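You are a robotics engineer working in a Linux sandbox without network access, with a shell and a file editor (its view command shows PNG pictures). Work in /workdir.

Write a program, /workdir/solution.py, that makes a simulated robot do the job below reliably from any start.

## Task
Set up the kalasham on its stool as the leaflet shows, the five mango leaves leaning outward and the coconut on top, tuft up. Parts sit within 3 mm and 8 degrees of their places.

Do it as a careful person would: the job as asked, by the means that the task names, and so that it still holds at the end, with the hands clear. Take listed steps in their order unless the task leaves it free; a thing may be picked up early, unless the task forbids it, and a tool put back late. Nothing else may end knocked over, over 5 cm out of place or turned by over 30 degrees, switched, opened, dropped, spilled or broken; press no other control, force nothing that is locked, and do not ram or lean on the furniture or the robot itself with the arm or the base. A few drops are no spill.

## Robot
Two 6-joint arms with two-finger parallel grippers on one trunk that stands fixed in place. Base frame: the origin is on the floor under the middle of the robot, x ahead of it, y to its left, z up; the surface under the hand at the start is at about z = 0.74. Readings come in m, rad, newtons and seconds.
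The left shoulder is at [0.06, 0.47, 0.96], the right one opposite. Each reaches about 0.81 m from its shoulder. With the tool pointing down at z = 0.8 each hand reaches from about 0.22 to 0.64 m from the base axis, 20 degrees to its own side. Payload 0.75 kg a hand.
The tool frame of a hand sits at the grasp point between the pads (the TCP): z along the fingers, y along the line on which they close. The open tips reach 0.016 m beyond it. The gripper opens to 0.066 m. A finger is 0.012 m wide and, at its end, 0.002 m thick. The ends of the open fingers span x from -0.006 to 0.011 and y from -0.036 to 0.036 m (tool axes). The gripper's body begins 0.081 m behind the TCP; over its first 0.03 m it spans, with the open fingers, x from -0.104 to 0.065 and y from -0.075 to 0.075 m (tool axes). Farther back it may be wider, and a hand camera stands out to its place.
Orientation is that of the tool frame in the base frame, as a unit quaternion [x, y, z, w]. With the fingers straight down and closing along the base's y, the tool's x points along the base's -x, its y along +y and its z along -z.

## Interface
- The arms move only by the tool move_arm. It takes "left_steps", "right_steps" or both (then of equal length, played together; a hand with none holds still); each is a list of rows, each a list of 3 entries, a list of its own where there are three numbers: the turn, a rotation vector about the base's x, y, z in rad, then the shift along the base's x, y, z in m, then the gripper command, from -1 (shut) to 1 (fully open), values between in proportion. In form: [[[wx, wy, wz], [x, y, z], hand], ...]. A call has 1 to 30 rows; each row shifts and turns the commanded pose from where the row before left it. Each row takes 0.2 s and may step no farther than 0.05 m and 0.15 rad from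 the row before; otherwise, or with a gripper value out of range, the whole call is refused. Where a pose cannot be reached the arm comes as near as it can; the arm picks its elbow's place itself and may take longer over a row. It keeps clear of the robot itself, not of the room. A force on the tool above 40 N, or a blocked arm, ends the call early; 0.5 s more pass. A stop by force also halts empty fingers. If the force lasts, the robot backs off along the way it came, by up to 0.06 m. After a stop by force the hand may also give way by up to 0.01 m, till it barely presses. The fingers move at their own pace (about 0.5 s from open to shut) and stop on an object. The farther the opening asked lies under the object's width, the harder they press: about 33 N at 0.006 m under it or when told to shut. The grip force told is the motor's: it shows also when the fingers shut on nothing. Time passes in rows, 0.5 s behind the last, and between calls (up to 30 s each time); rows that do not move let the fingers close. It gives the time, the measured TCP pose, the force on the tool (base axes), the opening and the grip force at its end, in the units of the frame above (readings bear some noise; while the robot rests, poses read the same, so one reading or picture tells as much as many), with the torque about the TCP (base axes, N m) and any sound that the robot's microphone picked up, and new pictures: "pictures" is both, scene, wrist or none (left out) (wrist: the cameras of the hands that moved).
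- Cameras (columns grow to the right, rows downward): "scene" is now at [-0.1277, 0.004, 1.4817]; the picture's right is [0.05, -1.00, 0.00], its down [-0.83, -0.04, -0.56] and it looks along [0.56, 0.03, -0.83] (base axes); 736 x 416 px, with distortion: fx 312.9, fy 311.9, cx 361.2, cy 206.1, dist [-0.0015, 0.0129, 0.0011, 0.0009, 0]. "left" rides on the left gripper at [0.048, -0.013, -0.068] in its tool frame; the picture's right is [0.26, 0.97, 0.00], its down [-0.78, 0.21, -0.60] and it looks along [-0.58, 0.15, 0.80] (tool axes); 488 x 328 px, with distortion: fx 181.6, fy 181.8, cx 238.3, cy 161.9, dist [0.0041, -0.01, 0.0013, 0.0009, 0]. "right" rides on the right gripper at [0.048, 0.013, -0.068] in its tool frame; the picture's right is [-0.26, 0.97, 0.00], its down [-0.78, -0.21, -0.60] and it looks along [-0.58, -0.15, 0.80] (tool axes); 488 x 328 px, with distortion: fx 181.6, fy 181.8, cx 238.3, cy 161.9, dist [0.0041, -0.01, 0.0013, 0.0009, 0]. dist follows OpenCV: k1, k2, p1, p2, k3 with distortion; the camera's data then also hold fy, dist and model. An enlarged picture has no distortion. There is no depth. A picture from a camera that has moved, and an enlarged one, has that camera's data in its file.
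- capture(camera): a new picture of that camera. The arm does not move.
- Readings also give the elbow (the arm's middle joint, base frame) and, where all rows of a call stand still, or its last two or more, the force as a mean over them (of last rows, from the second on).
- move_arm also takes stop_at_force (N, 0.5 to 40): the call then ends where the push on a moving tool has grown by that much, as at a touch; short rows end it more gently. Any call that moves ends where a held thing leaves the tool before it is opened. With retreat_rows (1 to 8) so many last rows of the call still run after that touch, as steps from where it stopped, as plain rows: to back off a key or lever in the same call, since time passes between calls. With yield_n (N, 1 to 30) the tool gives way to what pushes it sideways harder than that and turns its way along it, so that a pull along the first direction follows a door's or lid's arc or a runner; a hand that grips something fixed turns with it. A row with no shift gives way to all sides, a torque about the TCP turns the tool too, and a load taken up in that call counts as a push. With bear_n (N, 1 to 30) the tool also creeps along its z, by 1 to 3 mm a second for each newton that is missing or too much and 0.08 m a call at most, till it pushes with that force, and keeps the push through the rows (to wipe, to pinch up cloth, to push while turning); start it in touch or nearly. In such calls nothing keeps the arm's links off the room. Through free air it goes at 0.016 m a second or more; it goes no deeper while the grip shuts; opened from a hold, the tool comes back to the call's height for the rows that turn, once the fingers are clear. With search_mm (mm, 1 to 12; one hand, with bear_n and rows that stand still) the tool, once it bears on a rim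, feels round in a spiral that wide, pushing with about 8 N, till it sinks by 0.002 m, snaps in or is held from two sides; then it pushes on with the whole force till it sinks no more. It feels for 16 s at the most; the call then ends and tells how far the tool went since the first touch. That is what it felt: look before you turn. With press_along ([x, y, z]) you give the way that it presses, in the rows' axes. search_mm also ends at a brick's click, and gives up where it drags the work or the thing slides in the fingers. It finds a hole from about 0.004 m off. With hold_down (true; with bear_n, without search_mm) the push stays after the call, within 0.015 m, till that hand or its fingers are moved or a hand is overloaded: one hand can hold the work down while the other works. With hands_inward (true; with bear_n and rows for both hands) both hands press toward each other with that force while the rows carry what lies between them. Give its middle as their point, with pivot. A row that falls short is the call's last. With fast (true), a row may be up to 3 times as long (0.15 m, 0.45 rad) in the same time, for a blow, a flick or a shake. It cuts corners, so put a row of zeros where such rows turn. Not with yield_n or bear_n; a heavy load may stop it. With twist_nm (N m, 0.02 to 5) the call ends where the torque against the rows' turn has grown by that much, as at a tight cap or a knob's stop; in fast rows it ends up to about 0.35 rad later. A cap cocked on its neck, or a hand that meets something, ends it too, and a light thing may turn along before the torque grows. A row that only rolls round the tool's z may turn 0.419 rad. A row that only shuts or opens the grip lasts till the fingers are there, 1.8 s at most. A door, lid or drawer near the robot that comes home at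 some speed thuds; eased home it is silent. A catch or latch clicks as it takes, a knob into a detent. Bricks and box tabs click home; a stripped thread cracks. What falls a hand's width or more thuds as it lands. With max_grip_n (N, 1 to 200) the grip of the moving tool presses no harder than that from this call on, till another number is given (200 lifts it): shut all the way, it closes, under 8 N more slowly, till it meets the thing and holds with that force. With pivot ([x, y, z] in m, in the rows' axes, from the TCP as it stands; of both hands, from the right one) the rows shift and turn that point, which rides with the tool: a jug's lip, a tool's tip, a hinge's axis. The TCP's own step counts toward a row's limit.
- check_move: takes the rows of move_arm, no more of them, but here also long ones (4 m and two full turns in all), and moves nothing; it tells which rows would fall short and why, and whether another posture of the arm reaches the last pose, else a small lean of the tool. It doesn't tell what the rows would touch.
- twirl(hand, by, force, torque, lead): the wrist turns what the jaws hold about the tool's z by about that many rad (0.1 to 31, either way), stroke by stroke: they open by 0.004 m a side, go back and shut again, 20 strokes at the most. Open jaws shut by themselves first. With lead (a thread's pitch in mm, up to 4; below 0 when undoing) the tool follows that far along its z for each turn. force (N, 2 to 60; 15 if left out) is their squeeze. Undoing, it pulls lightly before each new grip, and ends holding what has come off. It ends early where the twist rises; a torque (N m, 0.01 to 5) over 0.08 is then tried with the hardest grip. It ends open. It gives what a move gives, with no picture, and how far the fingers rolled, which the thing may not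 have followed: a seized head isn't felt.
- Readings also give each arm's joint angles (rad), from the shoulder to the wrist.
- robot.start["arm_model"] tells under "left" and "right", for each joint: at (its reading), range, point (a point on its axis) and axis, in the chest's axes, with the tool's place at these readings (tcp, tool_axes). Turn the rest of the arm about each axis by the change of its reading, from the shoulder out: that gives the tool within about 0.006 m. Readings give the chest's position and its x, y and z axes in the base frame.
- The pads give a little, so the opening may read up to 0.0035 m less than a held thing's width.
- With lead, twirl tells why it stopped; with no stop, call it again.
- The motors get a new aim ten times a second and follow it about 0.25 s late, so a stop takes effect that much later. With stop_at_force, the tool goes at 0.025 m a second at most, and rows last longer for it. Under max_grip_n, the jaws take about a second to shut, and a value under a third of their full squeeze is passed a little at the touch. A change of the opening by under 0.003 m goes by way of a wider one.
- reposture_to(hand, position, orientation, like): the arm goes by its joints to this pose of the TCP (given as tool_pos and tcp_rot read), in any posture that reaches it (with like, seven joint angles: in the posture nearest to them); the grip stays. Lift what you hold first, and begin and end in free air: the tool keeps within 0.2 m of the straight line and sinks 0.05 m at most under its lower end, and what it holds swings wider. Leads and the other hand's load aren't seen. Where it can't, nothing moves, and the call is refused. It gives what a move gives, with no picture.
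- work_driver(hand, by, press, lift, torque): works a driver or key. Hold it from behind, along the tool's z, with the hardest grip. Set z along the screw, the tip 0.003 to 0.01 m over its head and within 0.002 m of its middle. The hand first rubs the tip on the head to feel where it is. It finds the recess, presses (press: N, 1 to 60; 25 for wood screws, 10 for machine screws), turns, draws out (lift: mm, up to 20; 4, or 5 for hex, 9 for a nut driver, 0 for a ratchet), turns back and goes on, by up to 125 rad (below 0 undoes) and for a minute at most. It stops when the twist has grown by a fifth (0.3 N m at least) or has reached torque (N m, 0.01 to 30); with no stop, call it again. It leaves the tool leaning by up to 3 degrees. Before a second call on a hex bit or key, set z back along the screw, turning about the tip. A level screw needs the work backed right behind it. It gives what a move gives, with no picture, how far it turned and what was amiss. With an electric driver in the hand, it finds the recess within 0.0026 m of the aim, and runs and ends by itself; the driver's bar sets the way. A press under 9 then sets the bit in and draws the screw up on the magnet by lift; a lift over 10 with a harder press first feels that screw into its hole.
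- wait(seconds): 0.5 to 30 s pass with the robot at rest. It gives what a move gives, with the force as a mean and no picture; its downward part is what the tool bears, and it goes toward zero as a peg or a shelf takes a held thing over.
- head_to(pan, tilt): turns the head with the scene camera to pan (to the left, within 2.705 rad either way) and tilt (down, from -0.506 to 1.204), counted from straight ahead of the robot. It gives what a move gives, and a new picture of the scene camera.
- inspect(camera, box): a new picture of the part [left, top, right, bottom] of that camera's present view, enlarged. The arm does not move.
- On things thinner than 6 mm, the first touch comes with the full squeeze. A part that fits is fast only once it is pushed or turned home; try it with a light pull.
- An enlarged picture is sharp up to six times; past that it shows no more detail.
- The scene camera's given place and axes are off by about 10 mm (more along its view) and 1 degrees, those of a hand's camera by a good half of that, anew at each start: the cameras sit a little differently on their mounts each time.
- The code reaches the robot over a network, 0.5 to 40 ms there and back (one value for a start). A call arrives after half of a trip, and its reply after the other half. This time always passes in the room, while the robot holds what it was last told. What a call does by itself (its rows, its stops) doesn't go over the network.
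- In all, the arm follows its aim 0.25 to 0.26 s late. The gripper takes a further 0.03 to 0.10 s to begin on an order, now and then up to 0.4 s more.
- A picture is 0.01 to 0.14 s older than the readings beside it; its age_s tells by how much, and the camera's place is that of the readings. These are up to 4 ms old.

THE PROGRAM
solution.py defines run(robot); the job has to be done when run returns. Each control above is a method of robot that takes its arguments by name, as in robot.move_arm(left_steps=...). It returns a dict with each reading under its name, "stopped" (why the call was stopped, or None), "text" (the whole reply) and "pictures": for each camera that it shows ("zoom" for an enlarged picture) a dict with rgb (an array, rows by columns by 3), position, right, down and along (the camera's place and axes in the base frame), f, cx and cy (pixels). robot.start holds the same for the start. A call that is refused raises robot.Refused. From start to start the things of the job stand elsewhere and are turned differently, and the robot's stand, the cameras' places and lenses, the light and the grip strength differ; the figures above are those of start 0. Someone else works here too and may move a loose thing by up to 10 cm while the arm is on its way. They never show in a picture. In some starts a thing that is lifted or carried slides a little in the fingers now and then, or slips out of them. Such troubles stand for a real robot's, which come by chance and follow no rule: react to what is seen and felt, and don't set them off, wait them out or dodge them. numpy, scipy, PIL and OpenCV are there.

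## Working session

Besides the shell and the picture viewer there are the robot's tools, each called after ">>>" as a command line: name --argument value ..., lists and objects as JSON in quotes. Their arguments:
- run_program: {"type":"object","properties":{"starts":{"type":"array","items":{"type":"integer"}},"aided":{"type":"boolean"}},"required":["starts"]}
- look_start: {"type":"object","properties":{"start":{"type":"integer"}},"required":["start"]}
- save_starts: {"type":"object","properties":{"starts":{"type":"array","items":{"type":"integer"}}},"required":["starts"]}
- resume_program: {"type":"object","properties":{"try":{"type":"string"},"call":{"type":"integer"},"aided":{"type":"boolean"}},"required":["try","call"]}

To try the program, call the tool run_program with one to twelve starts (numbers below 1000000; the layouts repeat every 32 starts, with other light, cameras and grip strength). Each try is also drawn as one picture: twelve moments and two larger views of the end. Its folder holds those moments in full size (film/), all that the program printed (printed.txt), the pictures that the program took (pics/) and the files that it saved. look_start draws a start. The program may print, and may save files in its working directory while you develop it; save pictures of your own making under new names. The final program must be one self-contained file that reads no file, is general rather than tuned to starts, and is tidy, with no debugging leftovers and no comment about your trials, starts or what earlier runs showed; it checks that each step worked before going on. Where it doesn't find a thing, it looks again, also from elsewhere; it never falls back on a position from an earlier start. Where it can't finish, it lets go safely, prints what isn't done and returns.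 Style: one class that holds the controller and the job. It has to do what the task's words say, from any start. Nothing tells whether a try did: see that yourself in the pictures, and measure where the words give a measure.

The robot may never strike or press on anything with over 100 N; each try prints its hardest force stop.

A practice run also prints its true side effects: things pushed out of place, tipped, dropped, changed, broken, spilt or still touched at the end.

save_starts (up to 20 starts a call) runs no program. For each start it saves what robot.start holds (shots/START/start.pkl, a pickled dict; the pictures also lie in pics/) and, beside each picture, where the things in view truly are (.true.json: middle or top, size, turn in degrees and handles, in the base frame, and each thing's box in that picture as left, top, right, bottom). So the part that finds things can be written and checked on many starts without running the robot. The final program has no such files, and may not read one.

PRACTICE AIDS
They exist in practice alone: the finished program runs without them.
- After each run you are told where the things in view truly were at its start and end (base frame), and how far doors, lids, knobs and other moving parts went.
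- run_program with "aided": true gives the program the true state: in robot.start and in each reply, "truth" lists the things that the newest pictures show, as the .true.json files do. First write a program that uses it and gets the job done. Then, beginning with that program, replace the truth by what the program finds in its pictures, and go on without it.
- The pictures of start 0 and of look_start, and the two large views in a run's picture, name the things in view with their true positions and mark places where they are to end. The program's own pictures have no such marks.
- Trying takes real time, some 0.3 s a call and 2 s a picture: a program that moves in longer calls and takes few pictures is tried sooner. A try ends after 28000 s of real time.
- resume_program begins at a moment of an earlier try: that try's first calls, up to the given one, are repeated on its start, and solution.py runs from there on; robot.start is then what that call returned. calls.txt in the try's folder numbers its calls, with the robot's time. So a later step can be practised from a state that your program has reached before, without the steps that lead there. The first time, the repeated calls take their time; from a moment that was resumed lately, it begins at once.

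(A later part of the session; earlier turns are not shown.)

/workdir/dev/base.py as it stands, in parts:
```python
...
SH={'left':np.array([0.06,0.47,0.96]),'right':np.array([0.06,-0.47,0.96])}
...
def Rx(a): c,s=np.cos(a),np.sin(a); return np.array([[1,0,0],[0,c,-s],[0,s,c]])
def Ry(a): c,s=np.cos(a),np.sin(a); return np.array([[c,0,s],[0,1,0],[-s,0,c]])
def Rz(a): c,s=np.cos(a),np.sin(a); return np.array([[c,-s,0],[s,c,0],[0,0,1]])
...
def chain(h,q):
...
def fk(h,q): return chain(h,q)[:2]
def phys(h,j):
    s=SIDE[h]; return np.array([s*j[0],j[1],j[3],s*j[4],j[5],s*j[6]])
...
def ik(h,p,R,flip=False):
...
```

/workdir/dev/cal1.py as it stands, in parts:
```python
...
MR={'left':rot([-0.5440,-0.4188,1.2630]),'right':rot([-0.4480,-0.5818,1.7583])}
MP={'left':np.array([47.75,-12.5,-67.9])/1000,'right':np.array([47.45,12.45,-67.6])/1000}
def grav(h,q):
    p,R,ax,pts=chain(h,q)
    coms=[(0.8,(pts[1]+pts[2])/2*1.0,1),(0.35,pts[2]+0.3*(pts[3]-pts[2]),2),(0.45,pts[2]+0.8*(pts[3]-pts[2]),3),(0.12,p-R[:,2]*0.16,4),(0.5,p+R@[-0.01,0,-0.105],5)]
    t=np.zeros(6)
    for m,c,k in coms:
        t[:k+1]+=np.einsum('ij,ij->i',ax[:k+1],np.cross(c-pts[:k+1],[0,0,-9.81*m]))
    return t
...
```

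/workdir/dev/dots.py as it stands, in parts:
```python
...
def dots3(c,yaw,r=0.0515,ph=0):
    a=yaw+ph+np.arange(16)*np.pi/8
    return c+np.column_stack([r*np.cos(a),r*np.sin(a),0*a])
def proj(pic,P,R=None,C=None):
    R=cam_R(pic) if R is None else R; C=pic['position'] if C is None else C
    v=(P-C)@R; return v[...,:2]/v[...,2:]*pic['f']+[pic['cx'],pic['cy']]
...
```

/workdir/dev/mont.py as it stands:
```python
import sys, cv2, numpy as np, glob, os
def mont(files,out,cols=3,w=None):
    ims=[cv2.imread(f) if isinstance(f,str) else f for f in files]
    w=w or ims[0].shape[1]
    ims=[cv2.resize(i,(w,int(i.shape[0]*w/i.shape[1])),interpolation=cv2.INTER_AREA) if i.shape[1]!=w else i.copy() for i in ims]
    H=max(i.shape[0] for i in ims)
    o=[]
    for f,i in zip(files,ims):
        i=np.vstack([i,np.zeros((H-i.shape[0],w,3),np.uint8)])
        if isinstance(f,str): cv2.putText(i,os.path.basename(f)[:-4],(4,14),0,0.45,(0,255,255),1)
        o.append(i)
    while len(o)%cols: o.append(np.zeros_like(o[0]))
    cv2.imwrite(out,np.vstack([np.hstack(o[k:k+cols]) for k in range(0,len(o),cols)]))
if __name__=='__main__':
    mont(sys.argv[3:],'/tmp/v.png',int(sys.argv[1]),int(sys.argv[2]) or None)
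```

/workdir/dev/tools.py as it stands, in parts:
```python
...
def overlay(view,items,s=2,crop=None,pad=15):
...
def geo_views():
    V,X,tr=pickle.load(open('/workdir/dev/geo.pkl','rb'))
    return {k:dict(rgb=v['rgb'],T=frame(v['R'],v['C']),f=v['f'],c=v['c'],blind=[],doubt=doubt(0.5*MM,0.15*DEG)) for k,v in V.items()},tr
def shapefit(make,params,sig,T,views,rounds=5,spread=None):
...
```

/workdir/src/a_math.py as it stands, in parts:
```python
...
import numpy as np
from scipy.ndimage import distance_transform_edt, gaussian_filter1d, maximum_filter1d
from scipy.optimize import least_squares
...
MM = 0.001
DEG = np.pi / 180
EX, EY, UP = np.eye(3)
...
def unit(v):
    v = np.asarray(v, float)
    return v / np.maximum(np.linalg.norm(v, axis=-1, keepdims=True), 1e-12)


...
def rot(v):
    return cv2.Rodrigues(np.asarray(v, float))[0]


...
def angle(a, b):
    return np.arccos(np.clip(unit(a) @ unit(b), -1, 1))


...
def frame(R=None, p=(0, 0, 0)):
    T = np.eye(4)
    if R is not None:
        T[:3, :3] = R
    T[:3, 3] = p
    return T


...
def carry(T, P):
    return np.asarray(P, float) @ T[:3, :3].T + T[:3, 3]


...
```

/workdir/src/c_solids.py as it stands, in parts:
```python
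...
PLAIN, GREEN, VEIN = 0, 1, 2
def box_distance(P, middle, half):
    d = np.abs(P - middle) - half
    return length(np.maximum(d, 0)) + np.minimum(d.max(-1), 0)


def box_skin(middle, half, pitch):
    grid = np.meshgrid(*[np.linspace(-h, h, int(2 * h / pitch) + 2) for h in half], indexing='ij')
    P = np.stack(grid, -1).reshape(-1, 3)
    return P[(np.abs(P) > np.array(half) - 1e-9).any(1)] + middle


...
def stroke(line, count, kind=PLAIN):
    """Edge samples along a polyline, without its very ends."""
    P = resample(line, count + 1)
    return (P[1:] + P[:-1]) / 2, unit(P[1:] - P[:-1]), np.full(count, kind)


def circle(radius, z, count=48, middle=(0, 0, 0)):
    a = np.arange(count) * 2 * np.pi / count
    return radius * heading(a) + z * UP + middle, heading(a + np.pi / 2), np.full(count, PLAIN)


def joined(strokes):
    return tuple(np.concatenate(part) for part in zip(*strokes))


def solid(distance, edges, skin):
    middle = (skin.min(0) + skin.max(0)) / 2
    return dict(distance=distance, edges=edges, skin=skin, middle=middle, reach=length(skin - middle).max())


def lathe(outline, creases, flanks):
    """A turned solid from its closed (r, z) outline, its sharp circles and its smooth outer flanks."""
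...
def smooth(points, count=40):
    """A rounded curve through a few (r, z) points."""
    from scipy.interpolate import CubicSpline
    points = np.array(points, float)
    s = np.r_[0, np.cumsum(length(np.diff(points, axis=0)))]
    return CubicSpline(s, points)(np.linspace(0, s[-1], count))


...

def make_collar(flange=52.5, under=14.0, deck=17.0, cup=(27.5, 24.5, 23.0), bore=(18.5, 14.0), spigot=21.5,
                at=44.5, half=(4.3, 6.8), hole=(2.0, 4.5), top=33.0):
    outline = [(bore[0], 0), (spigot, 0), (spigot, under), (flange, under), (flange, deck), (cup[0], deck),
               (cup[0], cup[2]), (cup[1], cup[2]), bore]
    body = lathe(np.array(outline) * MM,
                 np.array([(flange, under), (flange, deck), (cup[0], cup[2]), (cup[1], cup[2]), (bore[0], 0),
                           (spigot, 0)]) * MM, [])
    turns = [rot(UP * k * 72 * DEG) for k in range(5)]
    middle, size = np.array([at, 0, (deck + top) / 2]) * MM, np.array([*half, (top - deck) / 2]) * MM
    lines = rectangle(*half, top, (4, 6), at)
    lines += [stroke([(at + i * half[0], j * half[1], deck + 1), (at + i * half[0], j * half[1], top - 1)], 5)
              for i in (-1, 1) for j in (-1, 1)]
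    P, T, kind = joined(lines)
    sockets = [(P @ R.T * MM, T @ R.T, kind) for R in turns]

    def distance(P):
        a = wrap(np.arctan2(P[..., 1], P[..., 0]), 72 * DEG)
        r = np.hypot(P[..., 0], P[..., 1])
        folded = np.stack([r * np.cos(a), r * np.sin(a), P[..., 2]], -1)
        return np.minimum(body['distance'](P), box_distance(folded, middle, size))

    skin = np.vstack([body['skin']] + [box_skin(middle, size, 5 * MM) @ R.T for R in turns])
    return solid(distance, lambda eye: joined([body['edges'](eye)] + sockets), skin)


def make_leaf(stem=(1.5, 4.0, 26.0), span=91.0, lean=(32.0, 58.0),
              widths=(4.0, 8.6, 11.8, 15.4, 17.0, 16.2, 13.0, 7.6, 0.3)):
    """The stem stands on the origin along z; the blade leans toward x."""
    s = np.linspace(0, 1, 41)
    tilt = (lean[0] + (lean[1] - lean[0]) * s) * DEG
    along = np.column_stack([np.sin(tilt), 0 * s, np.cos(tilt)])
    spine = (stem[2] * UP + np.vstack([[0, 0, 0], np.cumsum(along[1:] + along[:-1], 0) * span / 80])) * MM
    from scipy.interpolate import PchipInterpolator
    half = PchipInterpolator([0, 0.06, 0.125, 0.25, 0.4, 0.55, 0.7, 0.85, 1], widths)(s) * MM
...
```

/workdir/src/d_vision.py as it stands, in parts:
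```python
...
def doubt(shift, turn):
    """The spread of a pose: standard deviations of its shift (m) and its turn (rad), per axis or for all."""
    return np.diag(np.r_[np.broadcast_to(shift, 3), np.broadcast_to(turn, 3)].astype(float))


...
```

View /tmp/v.png

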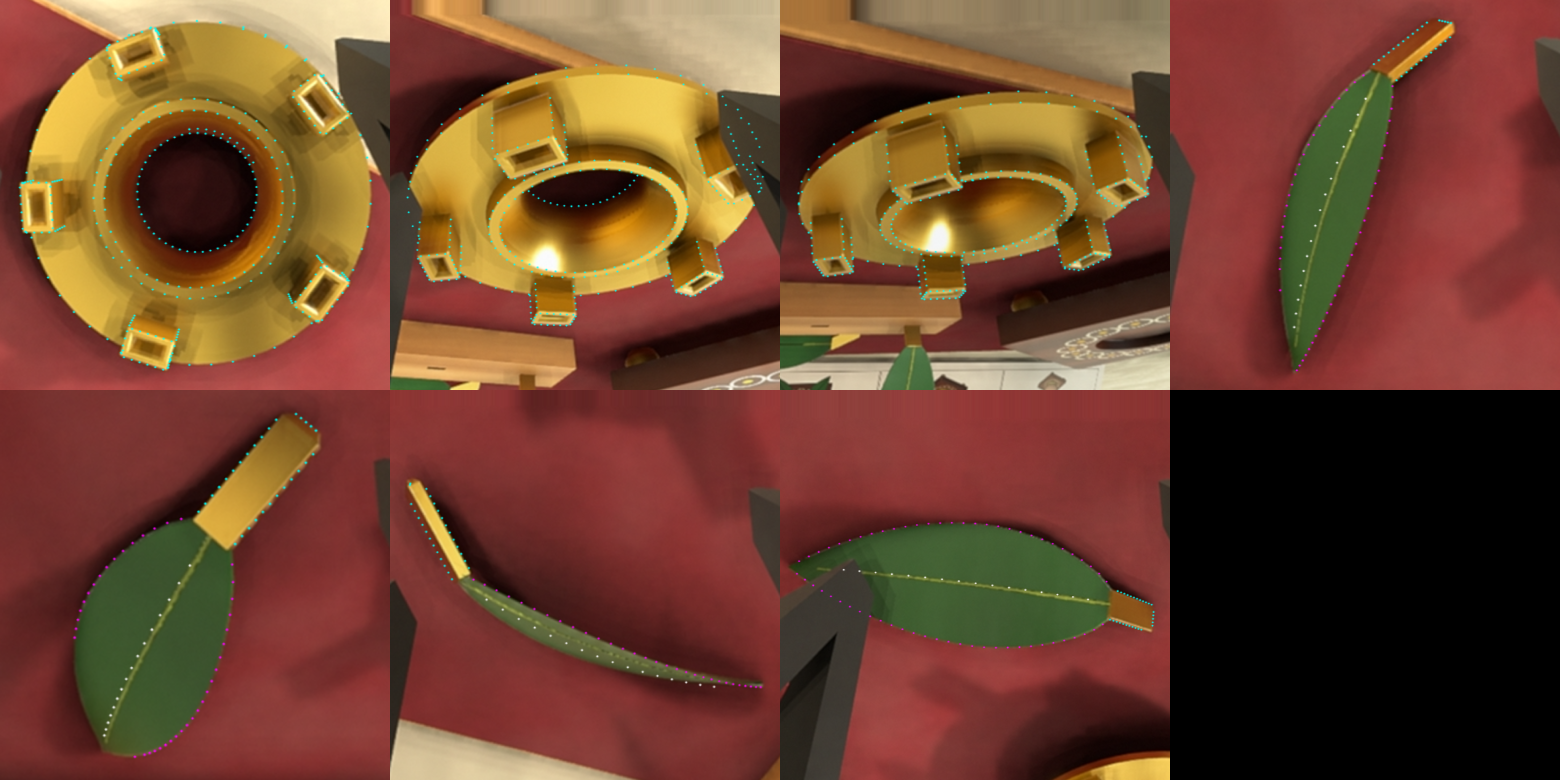

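```bash
cd /workdir && python3 - <<'EOF'
s=open('src/c_solids.py').read()
i=s.index('def make_leaf'); s=s[:i]
s=s.replace('''under=14.0, deck=17.0, cup=(27.5, 24.5, 23.0), bore=(18.5, 14.0), spigot=21.5,
                at=44.5, half=(4.3, 6.8), hole=(2.0, 4.5), top=33.0''','''under=16.0, deck=19.0, cup=(29.7, 26.4, 24.0), bore=(20.1, 14.0), spigot=22.6,
                at=44.45, half=(4.5, 7.2), top=33.0''').replace("    from scipy.interpolate import CubicSpline\n","")
s+='''def make_leaf(stem=(1.5, 4.0, 25.5), span=92.0, lean=(29.0, 44.0, 60.0), fold=(0.15, 0.6), vein=0.8,
              widths=(5.0, 9.4, 12.2, 15.6, 17.2, 16.1, 12.9, 7.9, 0.8)):
    """The stem stands on the origin along z; the blade leans toward x, its rims folded up a little."""
    s = np.linspace(0, 1, 161)
    tilt = np.polyval(np.polyfit([0, 0.5, 1], lean, 2), s) * DEG
    along = np.column_stack([np.sin(tilt), 0 * s, np.cos(tilt)])
    outward = np.cross(EY, along)
    spine = (stem[2] * UP + np.vstack([[0, 0, 0], np.cumsum(along[1:] + along[:-1], 0) * span / 320])) * MM
    half = PchipInterpolator([0, 0.06, 0.125, 0.25, 0.4, 0.55, 0.7, 0.85, 1], widths)(s) * MM
    size = np.array([stem[0], stem[1], stem[2] / 2]) * MM
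    bend = cKDTree(spine[:, ::2])

    def surface(i, y):
        return spine[i] + y[:, None] * EY - fold[0] * np.abs(y)[:, None] * outward[i]

    def distance(P):
        i = bend.query(P[..., ::2])[1]
        d, y = P - spine[i], np.abs(P[..., 1])
        beside = np.maximum(y - half[i], np.abs((d * along[i]).sum(-1)) - MM)
        above = np.abs((d * outward[i]).sum(-1) + fold[0] * np.minimum(y, half[i])) - 0.9 * MM
        blade = np.hypot(np.maximum(above, 0), np.maximum(beside, 0)) + np.minimum(np.maximum(above, beside), 0)
        return np.minimum(blade, box_distance(P, size[2] * UP, size))

    def edges(eye):
        found = []
        i = np.arange(0, 161, 5)
        for side in (1, -1):
            rim = surface(i, side * half[i])
            normal = outward[i] + side * fold[0] * EY
            facing = np.sign(((rim - eye) * normal).sum(1))
            flank = np.sign((rim - eye) @ EY * side)
            P, T, kind = stroke(rim + (facing * flank)[:, None] * normal * fold[1] * MM, 30, GREEN)
            found.append((P, T * (side * np.interp(np.linspace(0, 160, 30), i, facing))[:, None], kind))
        P, T, kind = stroke(spine[8:140] - vein * MM * outward[8:140], 16, VEIN)
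        seen = (unit(eye - P) * np.cross(T, EY)).sum(1) > 0.25
        found.append((P[seen], T[seen], kind[seen]))
        near = np.sign(eye[:2] + 1e-9)
        for corner in (near * [1, -1], near * [-1, 1]):
            found.append(stroke([[*(corner * size[:2]), 3 * MM], [*(corner * size[:2]), 2 * size[2] - MM]], 14))
        foot = near[0] * np.sign(eye[2] + 1e-9) * size[0] * 0.5
        found.append(stroke([[foot, -size[1] * 0.7, 0], [foot, size[1] * 0.7, 0]], 4))
        return joined(found)

    rows = [(i, y) for i in range(0, 161, 5) for y in np.linspace(-half[i], half[i], int(half[i] / (1.5 * MM)) + 2)]
    blade = surface(*[np.array(column) for column in zip(*rows)])
    stalk = box_skin(size[2] * UP, size, 4 * MM)
    return dict(solid(distance, edges, np.vstack([blade, stalk])), spine=spine, along=along, blade=blade, stalk=stalk)


def make_ring(outer=34.3, bead=35.0, inner=30.0, top=22.0, bevel=1.0):
    outline = [(inner, 0), (outer - bevel, 0), (outer, bevel), (outer, 9), (bead, top / 2), (outer, top - 9),
               (outer, top - bevel), (outer - bevel, top), (inner, top)]
    creases = [(inner, 0), (inner, top), (outer, bevel), (outer, top - bevel)]
    return lathe(np.array(outline) * MM, np.array(creases) * MM, [(np.array([(outer, 2), (outer, top - 2)]) * MM, 6)])


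def make_pot(foot=(26.0, 4.0), belly=(30.0, 40.0, 47.5, 50.0, 47.5, 41.0, 31.0), neck=(27.0, 27.5), lip=(35.0, 96.5),
             mouth=(32.0, 24.0, 89.0), top=99.0):
    side = smooth(np.column_stack([belly + neck, (5, 14, 28, 43, 58, 69, 78, 84, 89)]))
    outline = np.vstack([[(0, 0), (foot[0], 0), foot], side, [lip, (lip[0], top), (mouth[0], top), mouth[1:],
                                                               (mouth[1], 80), (44, 50), (40, 22), (24, 5), (0, 5)]])
    return lathe(outline * MM, np.array([(lip[0], top), (mouth[0], top), lip]) * MM, [(side * MM, 44)])


def make_marigold(radius=46.0, tube=8.5):
    a = np.linspace(-np.pi, np.pi, 61)
    section = np.column_stack([radius + tube * np.cos(a), 11 * (1 + np.sin(a) * tube / 11)]) * MM
    shape = lathe(section, [], [])

    def edges(eye):
        P, T, kind = circle(radius * MM, 11 * MM, 60)
        out = unit(np.cross(T, P - eye)) * tube * MM
        return joined([(P + out, T, kind), (P - out, T, kind)])

    return dict(shape, edges=edges)


def make_coconut(body=(12.0, 26.0, 36.0, 40.5, 40.0, 35.0, 27.0, 18.0), tuft=(13.0, 11.5, 12.0, 12.5), top=136.0):
    side = smooth(np.column_stack([body + tuft, (0, 8, 21, 38, 53, 68, 81, 93, 103, 113, 123, top - 3)]), 60)
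    outline = np.vstack([[(0, 0)], side, [(tuft[-1] - 4, top), (0, top)]])
    return lathe(outline * MM, np.array([(tuft[-1] - 4, top)]) * MM, [(side * MM, 60)])


'''
open('src/c_solids.py','w').write(s)
s=open('src/a_math.py').read().replace("from scipy.ndimage","from scipy.interpolate import CubicSpline, PchipInterpolator\nfrom scipy.ndimage"); open('src/a_math.py','w').write(s)
EOF
cat > dev/g3.py <<'EOF'
from tools import *
V,tr=geo_views()
for v in V.values(): v['doubt']=doubt(1*MM,0.3*DEG)
lv=[V[k] for k in ('4_011','4_013','4_016','4_019')]
T=frame(rot(np.radians([45.986,47.233,7.809])),[0.374,-0.316,0.752])
sh,T,lv=shapefit(make_leaf,dict(stem=(1.5,4.0,25.5),span=92.0,lean=(29.0,44,60.0),fold=(0.15,0.5),vein=0.8,widths=(5.0, 9.4, 12.2, 15.6, 17.2, 16.1, 12.9, 7.9, 0.8)),dict(stem=(0.3,0.3,2),span=3,lean=4,fold=(0.1,0.3),vein=0.3,widths=1.5),T,lv,10)
print(sh['skin'].min(0)*1000,sh['skin'].max(0)*1000,'tilt',np.degrees(angle(T[:3,2],UP)),carry(T,sh['middle']),'low',carry(T,sh['skin'])[:,2].min())
ims=[overlay(v,[(sh,T)],2,True) for v in lv]
pv=[V['5_039'],V['5_041']]
sh,T,pv=shapefit(make_pot,dict(belly=(30.0, 40.0, 47.5, 50.0, 47.5, 41.0, 31.0), neck=(27.0, 27.5), lip=(35.0, 96.5),mouth=(32.0, 24.0, 89.0)),dict(belly=(3,3,2,0.3,2,3,3),neck=3,lip=(3,1),mouth=3),frame(None,[0.525,0.152,0.749]),pv,10,doubt(2*MM,[0.3*DEG,0.3*DEG,0]))
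ims+=[overlay(v,[(sh,T)],2,True) for v in pv]
cv=[V['5_045']]
sh,T,cv=shapefit(make_coconut,dict(body=(12.0, 26.0, 36.0, 40.5, 40.0, 35.0, 27.0, 18.0), tuft=(13.0, 11.5, 12.0, 12.5)),dict(body=(4,3,2,0.7,1,3,3,3),tuft=3),frame(None,[0.688,0.288,0.740]),cv,10,doubt(3*MM,[0.3*DEG,0.3*DEG,0]))
ims+=[overlay(v,[(sh,T)],2,True) for v in cv]
rv=[V['5_032']]
sh,T,rv=shapefit(make_ring,dict(outer=34.3,inner=30.0),dict(outer=0.5,inner=2),frame(rot(np.array([0.1,-1,0])*13*DEG),[0.335,0.012,0.748]),rv,10,doubt(3*MM,[4*DEG,4*DEG,0]))
ims+=[overlay(v,[(sh,T)],2,True) for v in rv]
mont(ims,'/tmp/v.png',4,390)
EOF
python3 dev/g3.py
```

```text
stem [ 1.43  4.18 24.75] +- [0.12 0.08 0.66]
span [92.78] +- [1.86]
lean [29.55 44.74 57.63] +- [1.44 0.78 1.62]
fold [0.11 0.44] +- [0.02 0.17]
vein [0.83] +- [0.27]
widths [ 5.52  9.45 12.23 15.75 17.33 16.09 12.87  7.89  1.05] +- [0.67 0.41 0.28 0.22 0.19 0.26 0.41 0.65 0.97]
inliers 0.8825301204819277 pose [ 0.374 -0.316  0.751] [44.492 47.512  7.095]
[ -1.429 -17.325   0.   ] [64.153 17.325 90.528] tilt 65.04423250753253 [ 0.428 -0.33   0.751] low 0.747424065789226
belly [29.7  39.4  47.66 50.01 46.49 39.93 31.47] +- [2.26 0.86 0.47 0.25 0.28 0.62 0.61]
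neck [28.69 27.88] +- [0.86 1.04]
lip [34.65 97.13] +- [0.23 0.34]
mouth [31.42 24.   89.  ] +- [0.22 3.   3.  ]
inliers 0.6212624584717608 pose [0.526 0.152 0.748] [-0.045  0.11   0.   ]
body [12.43 24.43 35.1  40.86 40.79 35.34 27.59 17.58] +- [2.41 1.2  0.71 0.41 0.3  0.29 0.37 0.32]
tuft [14.59 14.03 14.21 13.35] +- [0.31 0.31 0.31 0.67]
inliers 0.9645390070921985 pose [0.687 0.29  0.738] [-0.261  0.03  -0.   ]
outer [34.32] +- [0.34]
inner [29.45] +- [0.29]
inliers 0.7278911564625851 pose [0.335 0.01  0.748] [  0.987 -14.487   0.066]
```

View /tmp/v.png

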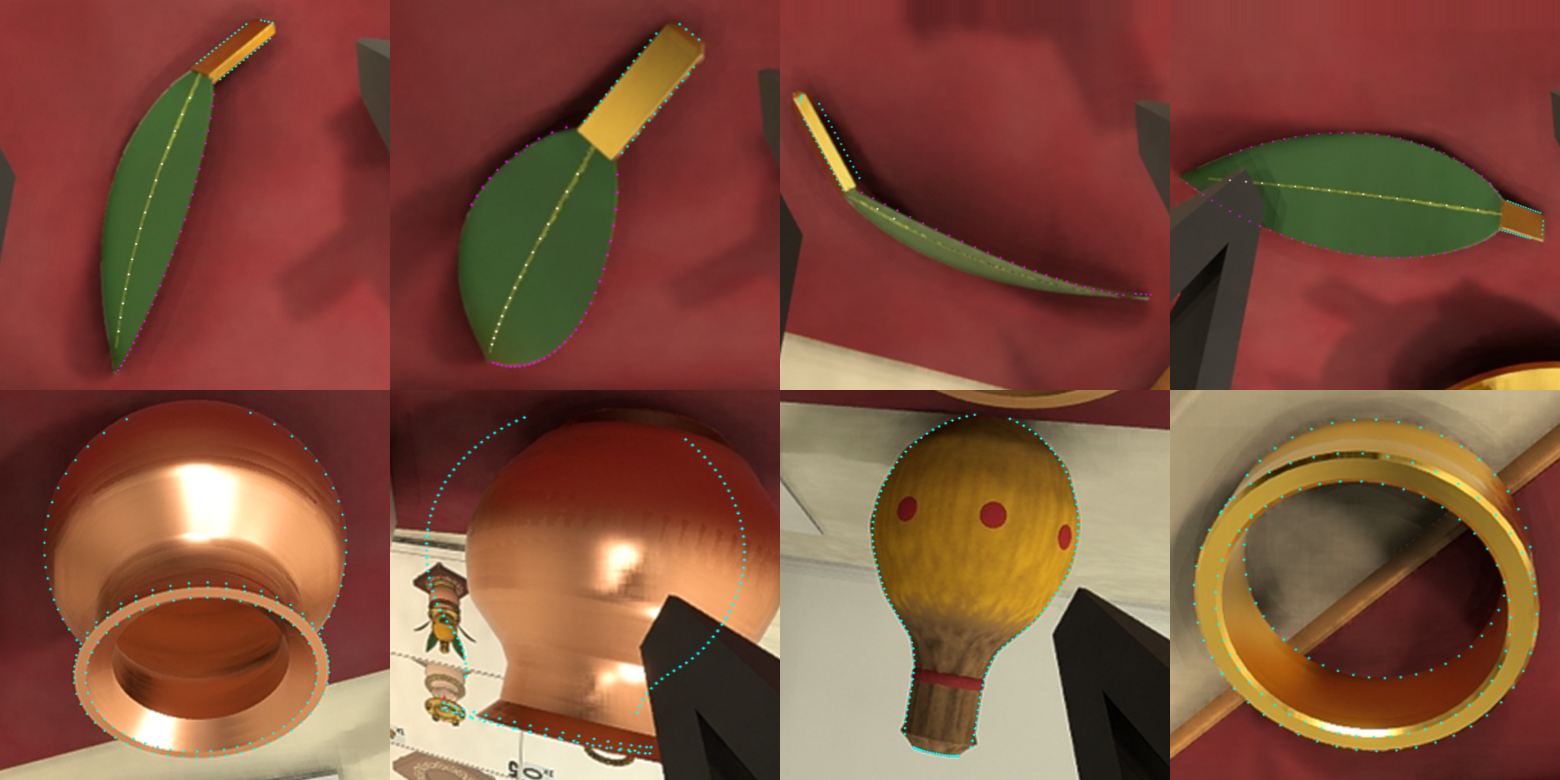

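```bash
cd /workdir && cat > dev/cal3.py <<'EOF'
from cal1 import *
SG=np.r_[[.015]*3,[.05]*3,[.006]*3,[.01]*3,[.01]*3]
def model(h,q,x):
    q=q+x[:6]; p,R=fk(h,q); p=p+x[12:15]
    return p+R@(MP[h]+x[6:9]),R@rot(x[9:12])@MR[h]
DS=[]
for st,(t,rec) in out.items():
  for h in SH:
    rr=[r for r in rec if r['h']==h]
    if h=='right': rr=rr[:6]+rr[6:58:13]+rr[-22:]
    for r in rr:
        Rt=r['Rr']@MR[h].T; r['qq']=ik(h,r['Cr']-Rt@MP[h],Rt)
    P=dots3(np.array(t['centre'])+[0,0,0.015],np.radians(t['yaw']),0.0505)
    def res(v):
        o=[]
        for r in rr:
            C,R=model(h,r['qq'],v*SG); o.append(((proj(r['pic'],P,R,C)-r['D'])[r['ok']]).ravel())
        return np.r_[np.concatenate(o),v*1]
    s=least_squares(res,np.zeros(15),method='lm'); x=s.x*SG
    cols={}
    for r in rr:
        C,R=model(h,r['qq'],x); q=r['qq']; p,Rt,ax,pts=chain(h,q+x[:6]); Pk=P[r['ok']]; u0=proj(r['pic'],Pk,R,C)
        def d(v,w): return ((proj(r['pic'],Pk,rot(w*1e-5)@R,C+v*1e-5)-u0)/1e-5).ravel()
        G=np.column_stack([d(e,0*e) for e in np.eye(3)]+[d(0*e,e) for e in np.eye(3)])
        J=G@np.vstack([np.cross(ax,C-pts).T,ax.T]); tq=grav(h,q); f={}
        for j in range(6):
            f[f'gain{j}']=J[:,j:j+1]*(q[j]-1); f[f'dir{j}']=J[:,j:j+1]*np.sign(r['qc'][j]-q[j]); f[f'lag{j}']=J[:,j:j+1]*(r['qc'][j]-q[j])*50
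            for k in (1,2,3,4,5,6,8): f[f'sin{k}_{j}']=J[:,j:j+1]*[np.sin(k*q[j]),np.cos(k*q[j])]
            if j: f[f'flex{j}']=J[:,j:j+1]*tq[j]; f[f'play{j}']=J[:,j:j+1]*np.tanh(tq[j]/0.01)
        R1=Rz(q[0]);R2=R1@Ry(q[1]);R3=R2@Ry(q[2]-np.pi/2);R4=R3@Rx(q[3]);R5=R4@Ry(q[4])
        for k,(Rk,o) in enumerate(((np.eye(3),pts[0]),(R1,pts[0]),(R2,pts[2]),(R3,pts[3]),(R4,pts[3]),(R5,pts[3]))):
            for a in range(3):
                f[f'tr{k}{a}']=G[:,:3]@Rk[:,a:a+1]; f[f'ro{k}{a}']=(G@np.r_[np.cross(Rk[:,a],C-o),Rk[:,a]])[:,None]
        f['f']=(u0-[r['pic']['cx'],r['pic']['cy']]).reshape(-1,1); f['pp']=np.tile(np.eye(2),(len(Pk),1))*400
        f['shift']=G[:,:3]@(r['Cr']-r['p']-r['Rt']@MP[h])[:,None]*1000
        for k,v in f.items(): cols.setdefault(k,[]).append(v)
    DS.append((st,h,s.jac[:-15]/SG,s.fun[:-15],{k:np.vstack(v) for k,v in cols.items()}))
use=[]
def rms(use,show=False):
    o=[]
    for st,h,A,b,cols in DS:
        A=np.hstack([A]+[cols[k] for k in use]); x=np.linalg.solve(A.T@A+np.eye(A.shape[1])*300,-A.T@b); o.append((A@x+b).std())
        if show: print('     ',st,h,np.round(x[15:]*1000,1))
    return np.array(o)
print(rms([]))
for it in range(8):
    sc={k:np.log(rms(use+[k])).mean()+0.012*DS[0][4][k].shape[1] for k in DS[0][4] if k not in use}
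    o=sorted(sc,key=sc.get); use.append(o[0]); print([(k,round(sc[k],2)) for k in o[:5]],rms(use))
rms(use,True)
EOF
python3 dev/cal3.py
```

```text
[0.4139 0.4353 1.0549 0.8382 0.4027 0.3357]
[('shift', np.float64(-0.69)), ('ro32', np.float64(-0.66)), ('sin1_1', np.float64(-0.65)), ('sin2_1', np.float64(-0.65)), ('sin3_1', np.float64(-0.65))] [0.4027 0.4205 1.0542 0.8359 0.3644 0.2681]
[('ro32', np.float64(-0.73)), ('sin1_1', np.float64(-0.72)), ('sin2_1', np.float64(-0.72)), ('sin4_3', np.float64(-0.71)), ('sin3_1', np.float64(-0.71))] [0.3855 0.4163 1.0244 0.8173 0.3229 0.2679]
[('sin3_3', np.float64(-0.75)), ('sin4_3', np.float64(-0.75)), ('lag2', np.float64(-0.75)), ('play3', np.float64(-0.75)), ('ro01', np.float64(-0.75))] [0.3569 0.4118 0.9548 0.8086 0.3218 0.258 ]
[('lag2', np.float64(-0.79)), ('lag3', np.float64(-0.78)), ('ro01', np.float64(-0.78)), ('lag1', np.float64(-0.78)), ('lag4', np.float64(-0.78))] [0.3509 0.3988 0.9528 0.7698 0.32   0.2467]
[('dir0', np.float64(-0.81)), ('lag3', np.float64(-0.81)), ('ro01', np.float64(-0.81)), ('lag0', np.float64(-0.81)), ('ro30', np.float64(-0.81))] [0.3424 0.3987 0.9434 0.7648 0.3195 0.2264]
[('ro30', np.float64(-0.83)), ('ro40', np.float64(-0.83)), ('lag3', np.float64(-0.83)), ('ro01', np.float64(-0.83)), ('sin6_3', np.float64(-0.83))] [0.3156 0.398  0.9414 0.7564 0.3189 0.2224]
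[('lag3', np.float64(-0.85)), ('ro01', np.float64(-0.85)), ('gain1', np.float64(-0.85)), ('sin6_3', np.float64(-0.85)), ('gain0', np.float64(-0.84))] [0.3074 0.3886 0.9271 0.7447 0.3146 0.2168]
[('lag4', np.float64(-0.87)), ('ro01', np.float64(-0.87)), ('sin6_3', np.float64(-0.87)), ('gain1', np.float64(-0.87)), ('dir4', np.float64(-0.87))] [0.3065 0.3884 0.9221 0.7441 0.2968 0.2036]
      25 left [ -0.2   1.3   0.9   0.2   0.2   0.1 -80.9  -0.3  -0.1]
      25 right [-0.5 -0.8  0.6 -0.1 -0.3  0.  11.1 -0.3 -0.1]
      0 left [-0.  -4.3  0.5 -2.   0.1  0.2 41.3 -1.  -0.4]
      0 right [  0.1   2.5   0.5   1.3  -0.6  -0.3 -84.3  -0.7  -0.3]
      22 left [ -0.8  -2.5  -0.    0.3  -0.2  -0.  -25.7  -0.4  -0.5]
      22 right [-0.6  0.2 -0.3 -0.   0.3  0.2 40.8 -0.8 -0.5]
```

```bash
cd /workdir && cat > dev/cal4.py <<'EOF'
exec(open('dev/cal3.py').read().split('DS=[]')[0])
V,X,_=pickle.load(open('dev/geo.pkl','rb'))
t,rec=out[0]; P=dots3(np.array(t['centre'])+[0,0,0.015],np.radians(t['yaw']),0.0505)
for h in ('right',):
  for r in [r for r in rec if r['h']==h][:62]:
    Rt=r['Rr']@MR[h].T; q=ik(h,r['Cr']-Rt@MP[h],Rt); C,R=model(h,q,X[h]); e=(proj(r['pic'],P,R,C)-r['D'])[r['ok']]
    print(np.round(e.mean(0),1),'%.2f'%(e-e.mean(0)).std(),np.round((r['qc']-q)*1000).astype(int),np.round((r['q']-q)*1000).astype(int),r['pic']['age_s'],np.round(r['Rt'].T@(r['Cr']-r['p'])*1000-MP[h]*1000,1))
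print(phys('left',V['5_041']['last']['left_joint angles']),phys('left',V['5_045']['last']['left_joint angles']))
EOF
python3 dev/cal4.py | cut -c1-130 | awk 'NR<14 || NR%3==0 || NR>61'
```

```text
[-0.7 -2. ] 0.26 [  2   9 -19 -28   1   3] [ 0  2 -3  0  2 -2] 0.077 [ 0.2 -0.   0.2]
[-0.5  0.1] 0.12 [ -2 -65  69 -18 -57  18] [ 0 -1  0 -1 -1  1] 0.094 [ 0.2 -0.   0.3]
[ 0.  -0.1] 0.08 [  5 -31  27 -47 -32  59] [ 2  0 -1 -3  1  2] 0.07 [ 0.5 -0.   0.1]
[0.4 0.3] 0.16 [  7   8 -19 -20  12  26] [-1  1 -3  0  1 -1] 0.079 [ 0.2 -0.4  0.4]
[-0.7  0. ] 0.29 [ -4 -20  31 -38 -43  33] [ 1  1 -1 -1 -1  1] 0.07 [0.3 0.1 0.2]
[-2.8  0. ] 0.25 [  2 -46  45 -27 -39  38] [ 1  2 -1 -2  0  0] 0.071 [0.6 0.  0.2]
[ 0.2 -0.5] 0.10 [ 16 -48  48 -33 -44  38] [ 0  0  0 -1  0  1] 0.099 [ 0.2 -0.1  0.2]
[-0.3  0. ] 0.08 [ 10 -46  42 -31 -39  30] [ 1  3 -1 -3  0  0] 0.093 [0.2 0.1 0.2]
[ 0.2 -3. ] 0.25 [ 16 -46  43 -36 -42  32] [ 1  2 -2 -1  1  1] 0.087 [ 0.  -0.1  0.2]
[-0.2  0.4] 0.10 [  1 -46  44 -32 -40  36] [ 2  0 -1 -1 -1  0] 0.08 [0.6 0.  0.3]
[1.3 0.1] 0.10 [  4 -46  43 -33 -43  37] [-1  1 -1 -1  0  0] 0.084 [ 0.3 -0.4  0.1]
[-0.4  1. ] 0.09 [  4 -45  43 -36 -41  37] [ 2  2  1 -2 -2  0] 0.068 [ 0.3  0.2 -0.1]
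[-0.4  3.2] 0.18 [  2 -44  42 -32 -38  37] [ 2  0  0 -1 -2  1] 0.096 [0.3 0.1 0.2]
[ 0.6 -4.2] 0.29 [ 11 -42  35 -31 -33  33] [ 1  0  1 -2 -1  1] 0.094 [ 0.4 -0.2  0.1]
[-1.1  0.1] 0.29 [ 11 -11  32 -32 -33  31] [ 2  0 -1 -1 -2  2] 0.087 [ 0.2 -0.1  0.3]
[-0.1 -0.1] 0.10 [ 10 -44  32 -33 -37  32] [ 2  0  0 -2 -1  0] 0.07 [ 0.2 -0.2  0.4]
[-0.4  0.3] 0.11 [ 10 -22  50 -31 -43  34] [ 2  1 -1 -3  0  0] 0.09 [0.5 0.  0.4]
[-0.2  0. ] 0.10 [ 10 -22  19 -29 -37  31] [ 1  1 -1 -1  0 -1] 0.077 [-0.1  0.1  0.5]
[ 1.1 -0. ] 0.09 [ 10 -22  25 -35 -40  34] [ 1  0  0 -1 -1  1] 0.083 [0.1 0.  0.1]
[-0.5 -0.8] 0.19 [  9 -23  39 -26 -37  33] [ 1  0 -1 -1  0 -1] 0.099 [ 0.  -0.1  0.4]
[0.1 0.5] 0.11 [ 10 -24  35 -36 -34  33] [ 1 -1  2 -2  0  2] 0.068 [ 0.5 -0.2  0.4]
[0.4 2.7] 0.13 [ 10 -27  41 -38 -44  33] [ 1  1  1 -1  0  2] 0.084 [ 0.5 -0.3  0.4]
[-1.5  0. ] 0.16 [  9 -26  40 -30 -37  32] [ 1  2 -1 -2  0  0] 0.08 [ 0.5 -0.1  0.3]
[ 2.2 -1.6] 0.17 [  9 -27  38 -32 -48  30] [ 2  0  0 -2  0  1] 0.095 [ 0.6 -0.3  0.2]
[-1.   0.4] 0.09 [  9 -26  36 -32 -38  33] [ 1  1 -2 -2 -1  1] 0.101 [0.4 0.1 0.2]
[-0.3  0.3] 0.06 [  9 -26  36 -35 -39  25] [ 1  2  0 -2  0  2] 0.07 [ 0.5  0.2 -0. ]
[-0.2 -0.3] 0.12 [  9 -26  37 -37 -38  30] [ 1  1 -1 -2 -1  1] 0.086 [ 0.2 -0.2  0.4]
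[-0.2 -1. ] 0.25 [ -6 -36  36 -80 -47  64] [ 0  2  0 -4  0  4] 0.094 [0.3 0.2 0.5]
[-0.3 -0.7] 0.37 [  8 -18  -4   0  10 -10] [ 1  1 -2  1  2 -1] 0.078 [-0.5 -0.   0.4]
[ 0.4 -0.8] 0.27 [-10 -46  48  70 -48 -67] [ 0  0  1  1 -4 -4] 0.086 [0.2 0.5 0. ]
[-0.654  0.307  2.356 -0.056 -0.374  0.01 ] [-0.328  0.408  2.1   -0.068 -0.202  0.044]
```

```bash
cd /workdir && ls -la . dev src
```

```text
.:
total 44
drwxr-xr-x  8 agent agent 4096 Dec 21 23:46 .
drwxr-xr-x 22 root  root  4096 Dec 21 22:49 ..
drwxr-xr-x  2 agent agent 4096 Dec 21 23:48 dev
drwxr-xr-x  2 agent agent 4096 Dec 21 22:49 pics
drwxr-xr-x  9 agent agent 4096 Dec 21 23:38 runs
drwxr-xr-x 34 agent agent 4096 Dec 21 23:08 shots
-rw-r--r--  1 agent agent 6256 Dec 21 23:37 solution.py
drwxr-xr-x  2 agent agent 4096 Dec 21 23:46 src
drwxr-xr-x  3 agent agent 4096 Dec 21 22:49 start0

dev:
total 12148
drwxr-xr-x 2 agent agent     4096 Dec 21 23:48 .
drwxr-xr-x 8 agent agent     4096 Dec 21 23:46 ..
-rw-r--r-- 1 agent agent      888 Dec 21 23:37 a4.py
-rw-r--r-- 1 agent agent     5787 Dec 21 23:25 base.py
-rw-r--r-- 1 agent agent   447157 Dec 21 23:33 cal.pkl
-rw-r--r-- 1 agent agent     1728 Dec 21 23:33 cal0.py
-rw-r--r-- 1 agent agent     2701 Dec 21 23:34 cal1.py
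-rw-r--r-- 1 agent agent     2002 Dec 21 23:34 cal2.py
-rw-r--r-- 1 agent agent     2692 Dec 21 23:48 cal3.py
-rw-r--r-- 1 agent agent      686 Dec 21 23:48 cal4.py
-rw-r--r-- 1 agent agent     3133 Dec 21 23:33 dots.py
-rw-r--r-- 1 agent agent     1036 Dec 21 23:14 e1.py
-rw-r--r-- 1 agent agent     1748 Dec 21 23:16 e2.py
-rw-r--r-- 1 agent agent     1194 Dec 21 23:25 e3.py
-rw-r--r-- 1 agent agent      469 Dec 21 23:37 e4.py
-rw-r--r-- 1 agent agent      690 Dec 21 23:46 g1.py
-rw-r--r-- 1 agent agent     1318 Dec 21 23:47 g2.py
-rw-r--r-- 1 agent agent     1551 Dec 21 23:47 g3.py
-rw-r--r-- 1 agent agent 11899123 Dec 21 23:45 geo.pkl
-rw-r--r-- 1 agent agent     1618 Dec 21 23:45 geo0.py
-rw-r--r-- 1 agent agent      797 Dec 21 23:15 mont.py
-rw-r--r-- 1 agent agent     3660 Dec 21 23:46 tools.py

src:
total 36
drwxr-xr-x 2 agent agent  4096 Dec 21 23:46 .
drwxr-xr-x 8 agent agent  4096 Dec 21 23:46 ..
-rw-r--r-- 1 agent agent  2130 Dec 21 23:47 a_math.py
-rw-r--r-- 1 agent agent 10048 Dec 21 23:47 c_solids.py
-rw-r--r-- 1 agent agent  9573 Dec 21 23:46 d_vision.py
```

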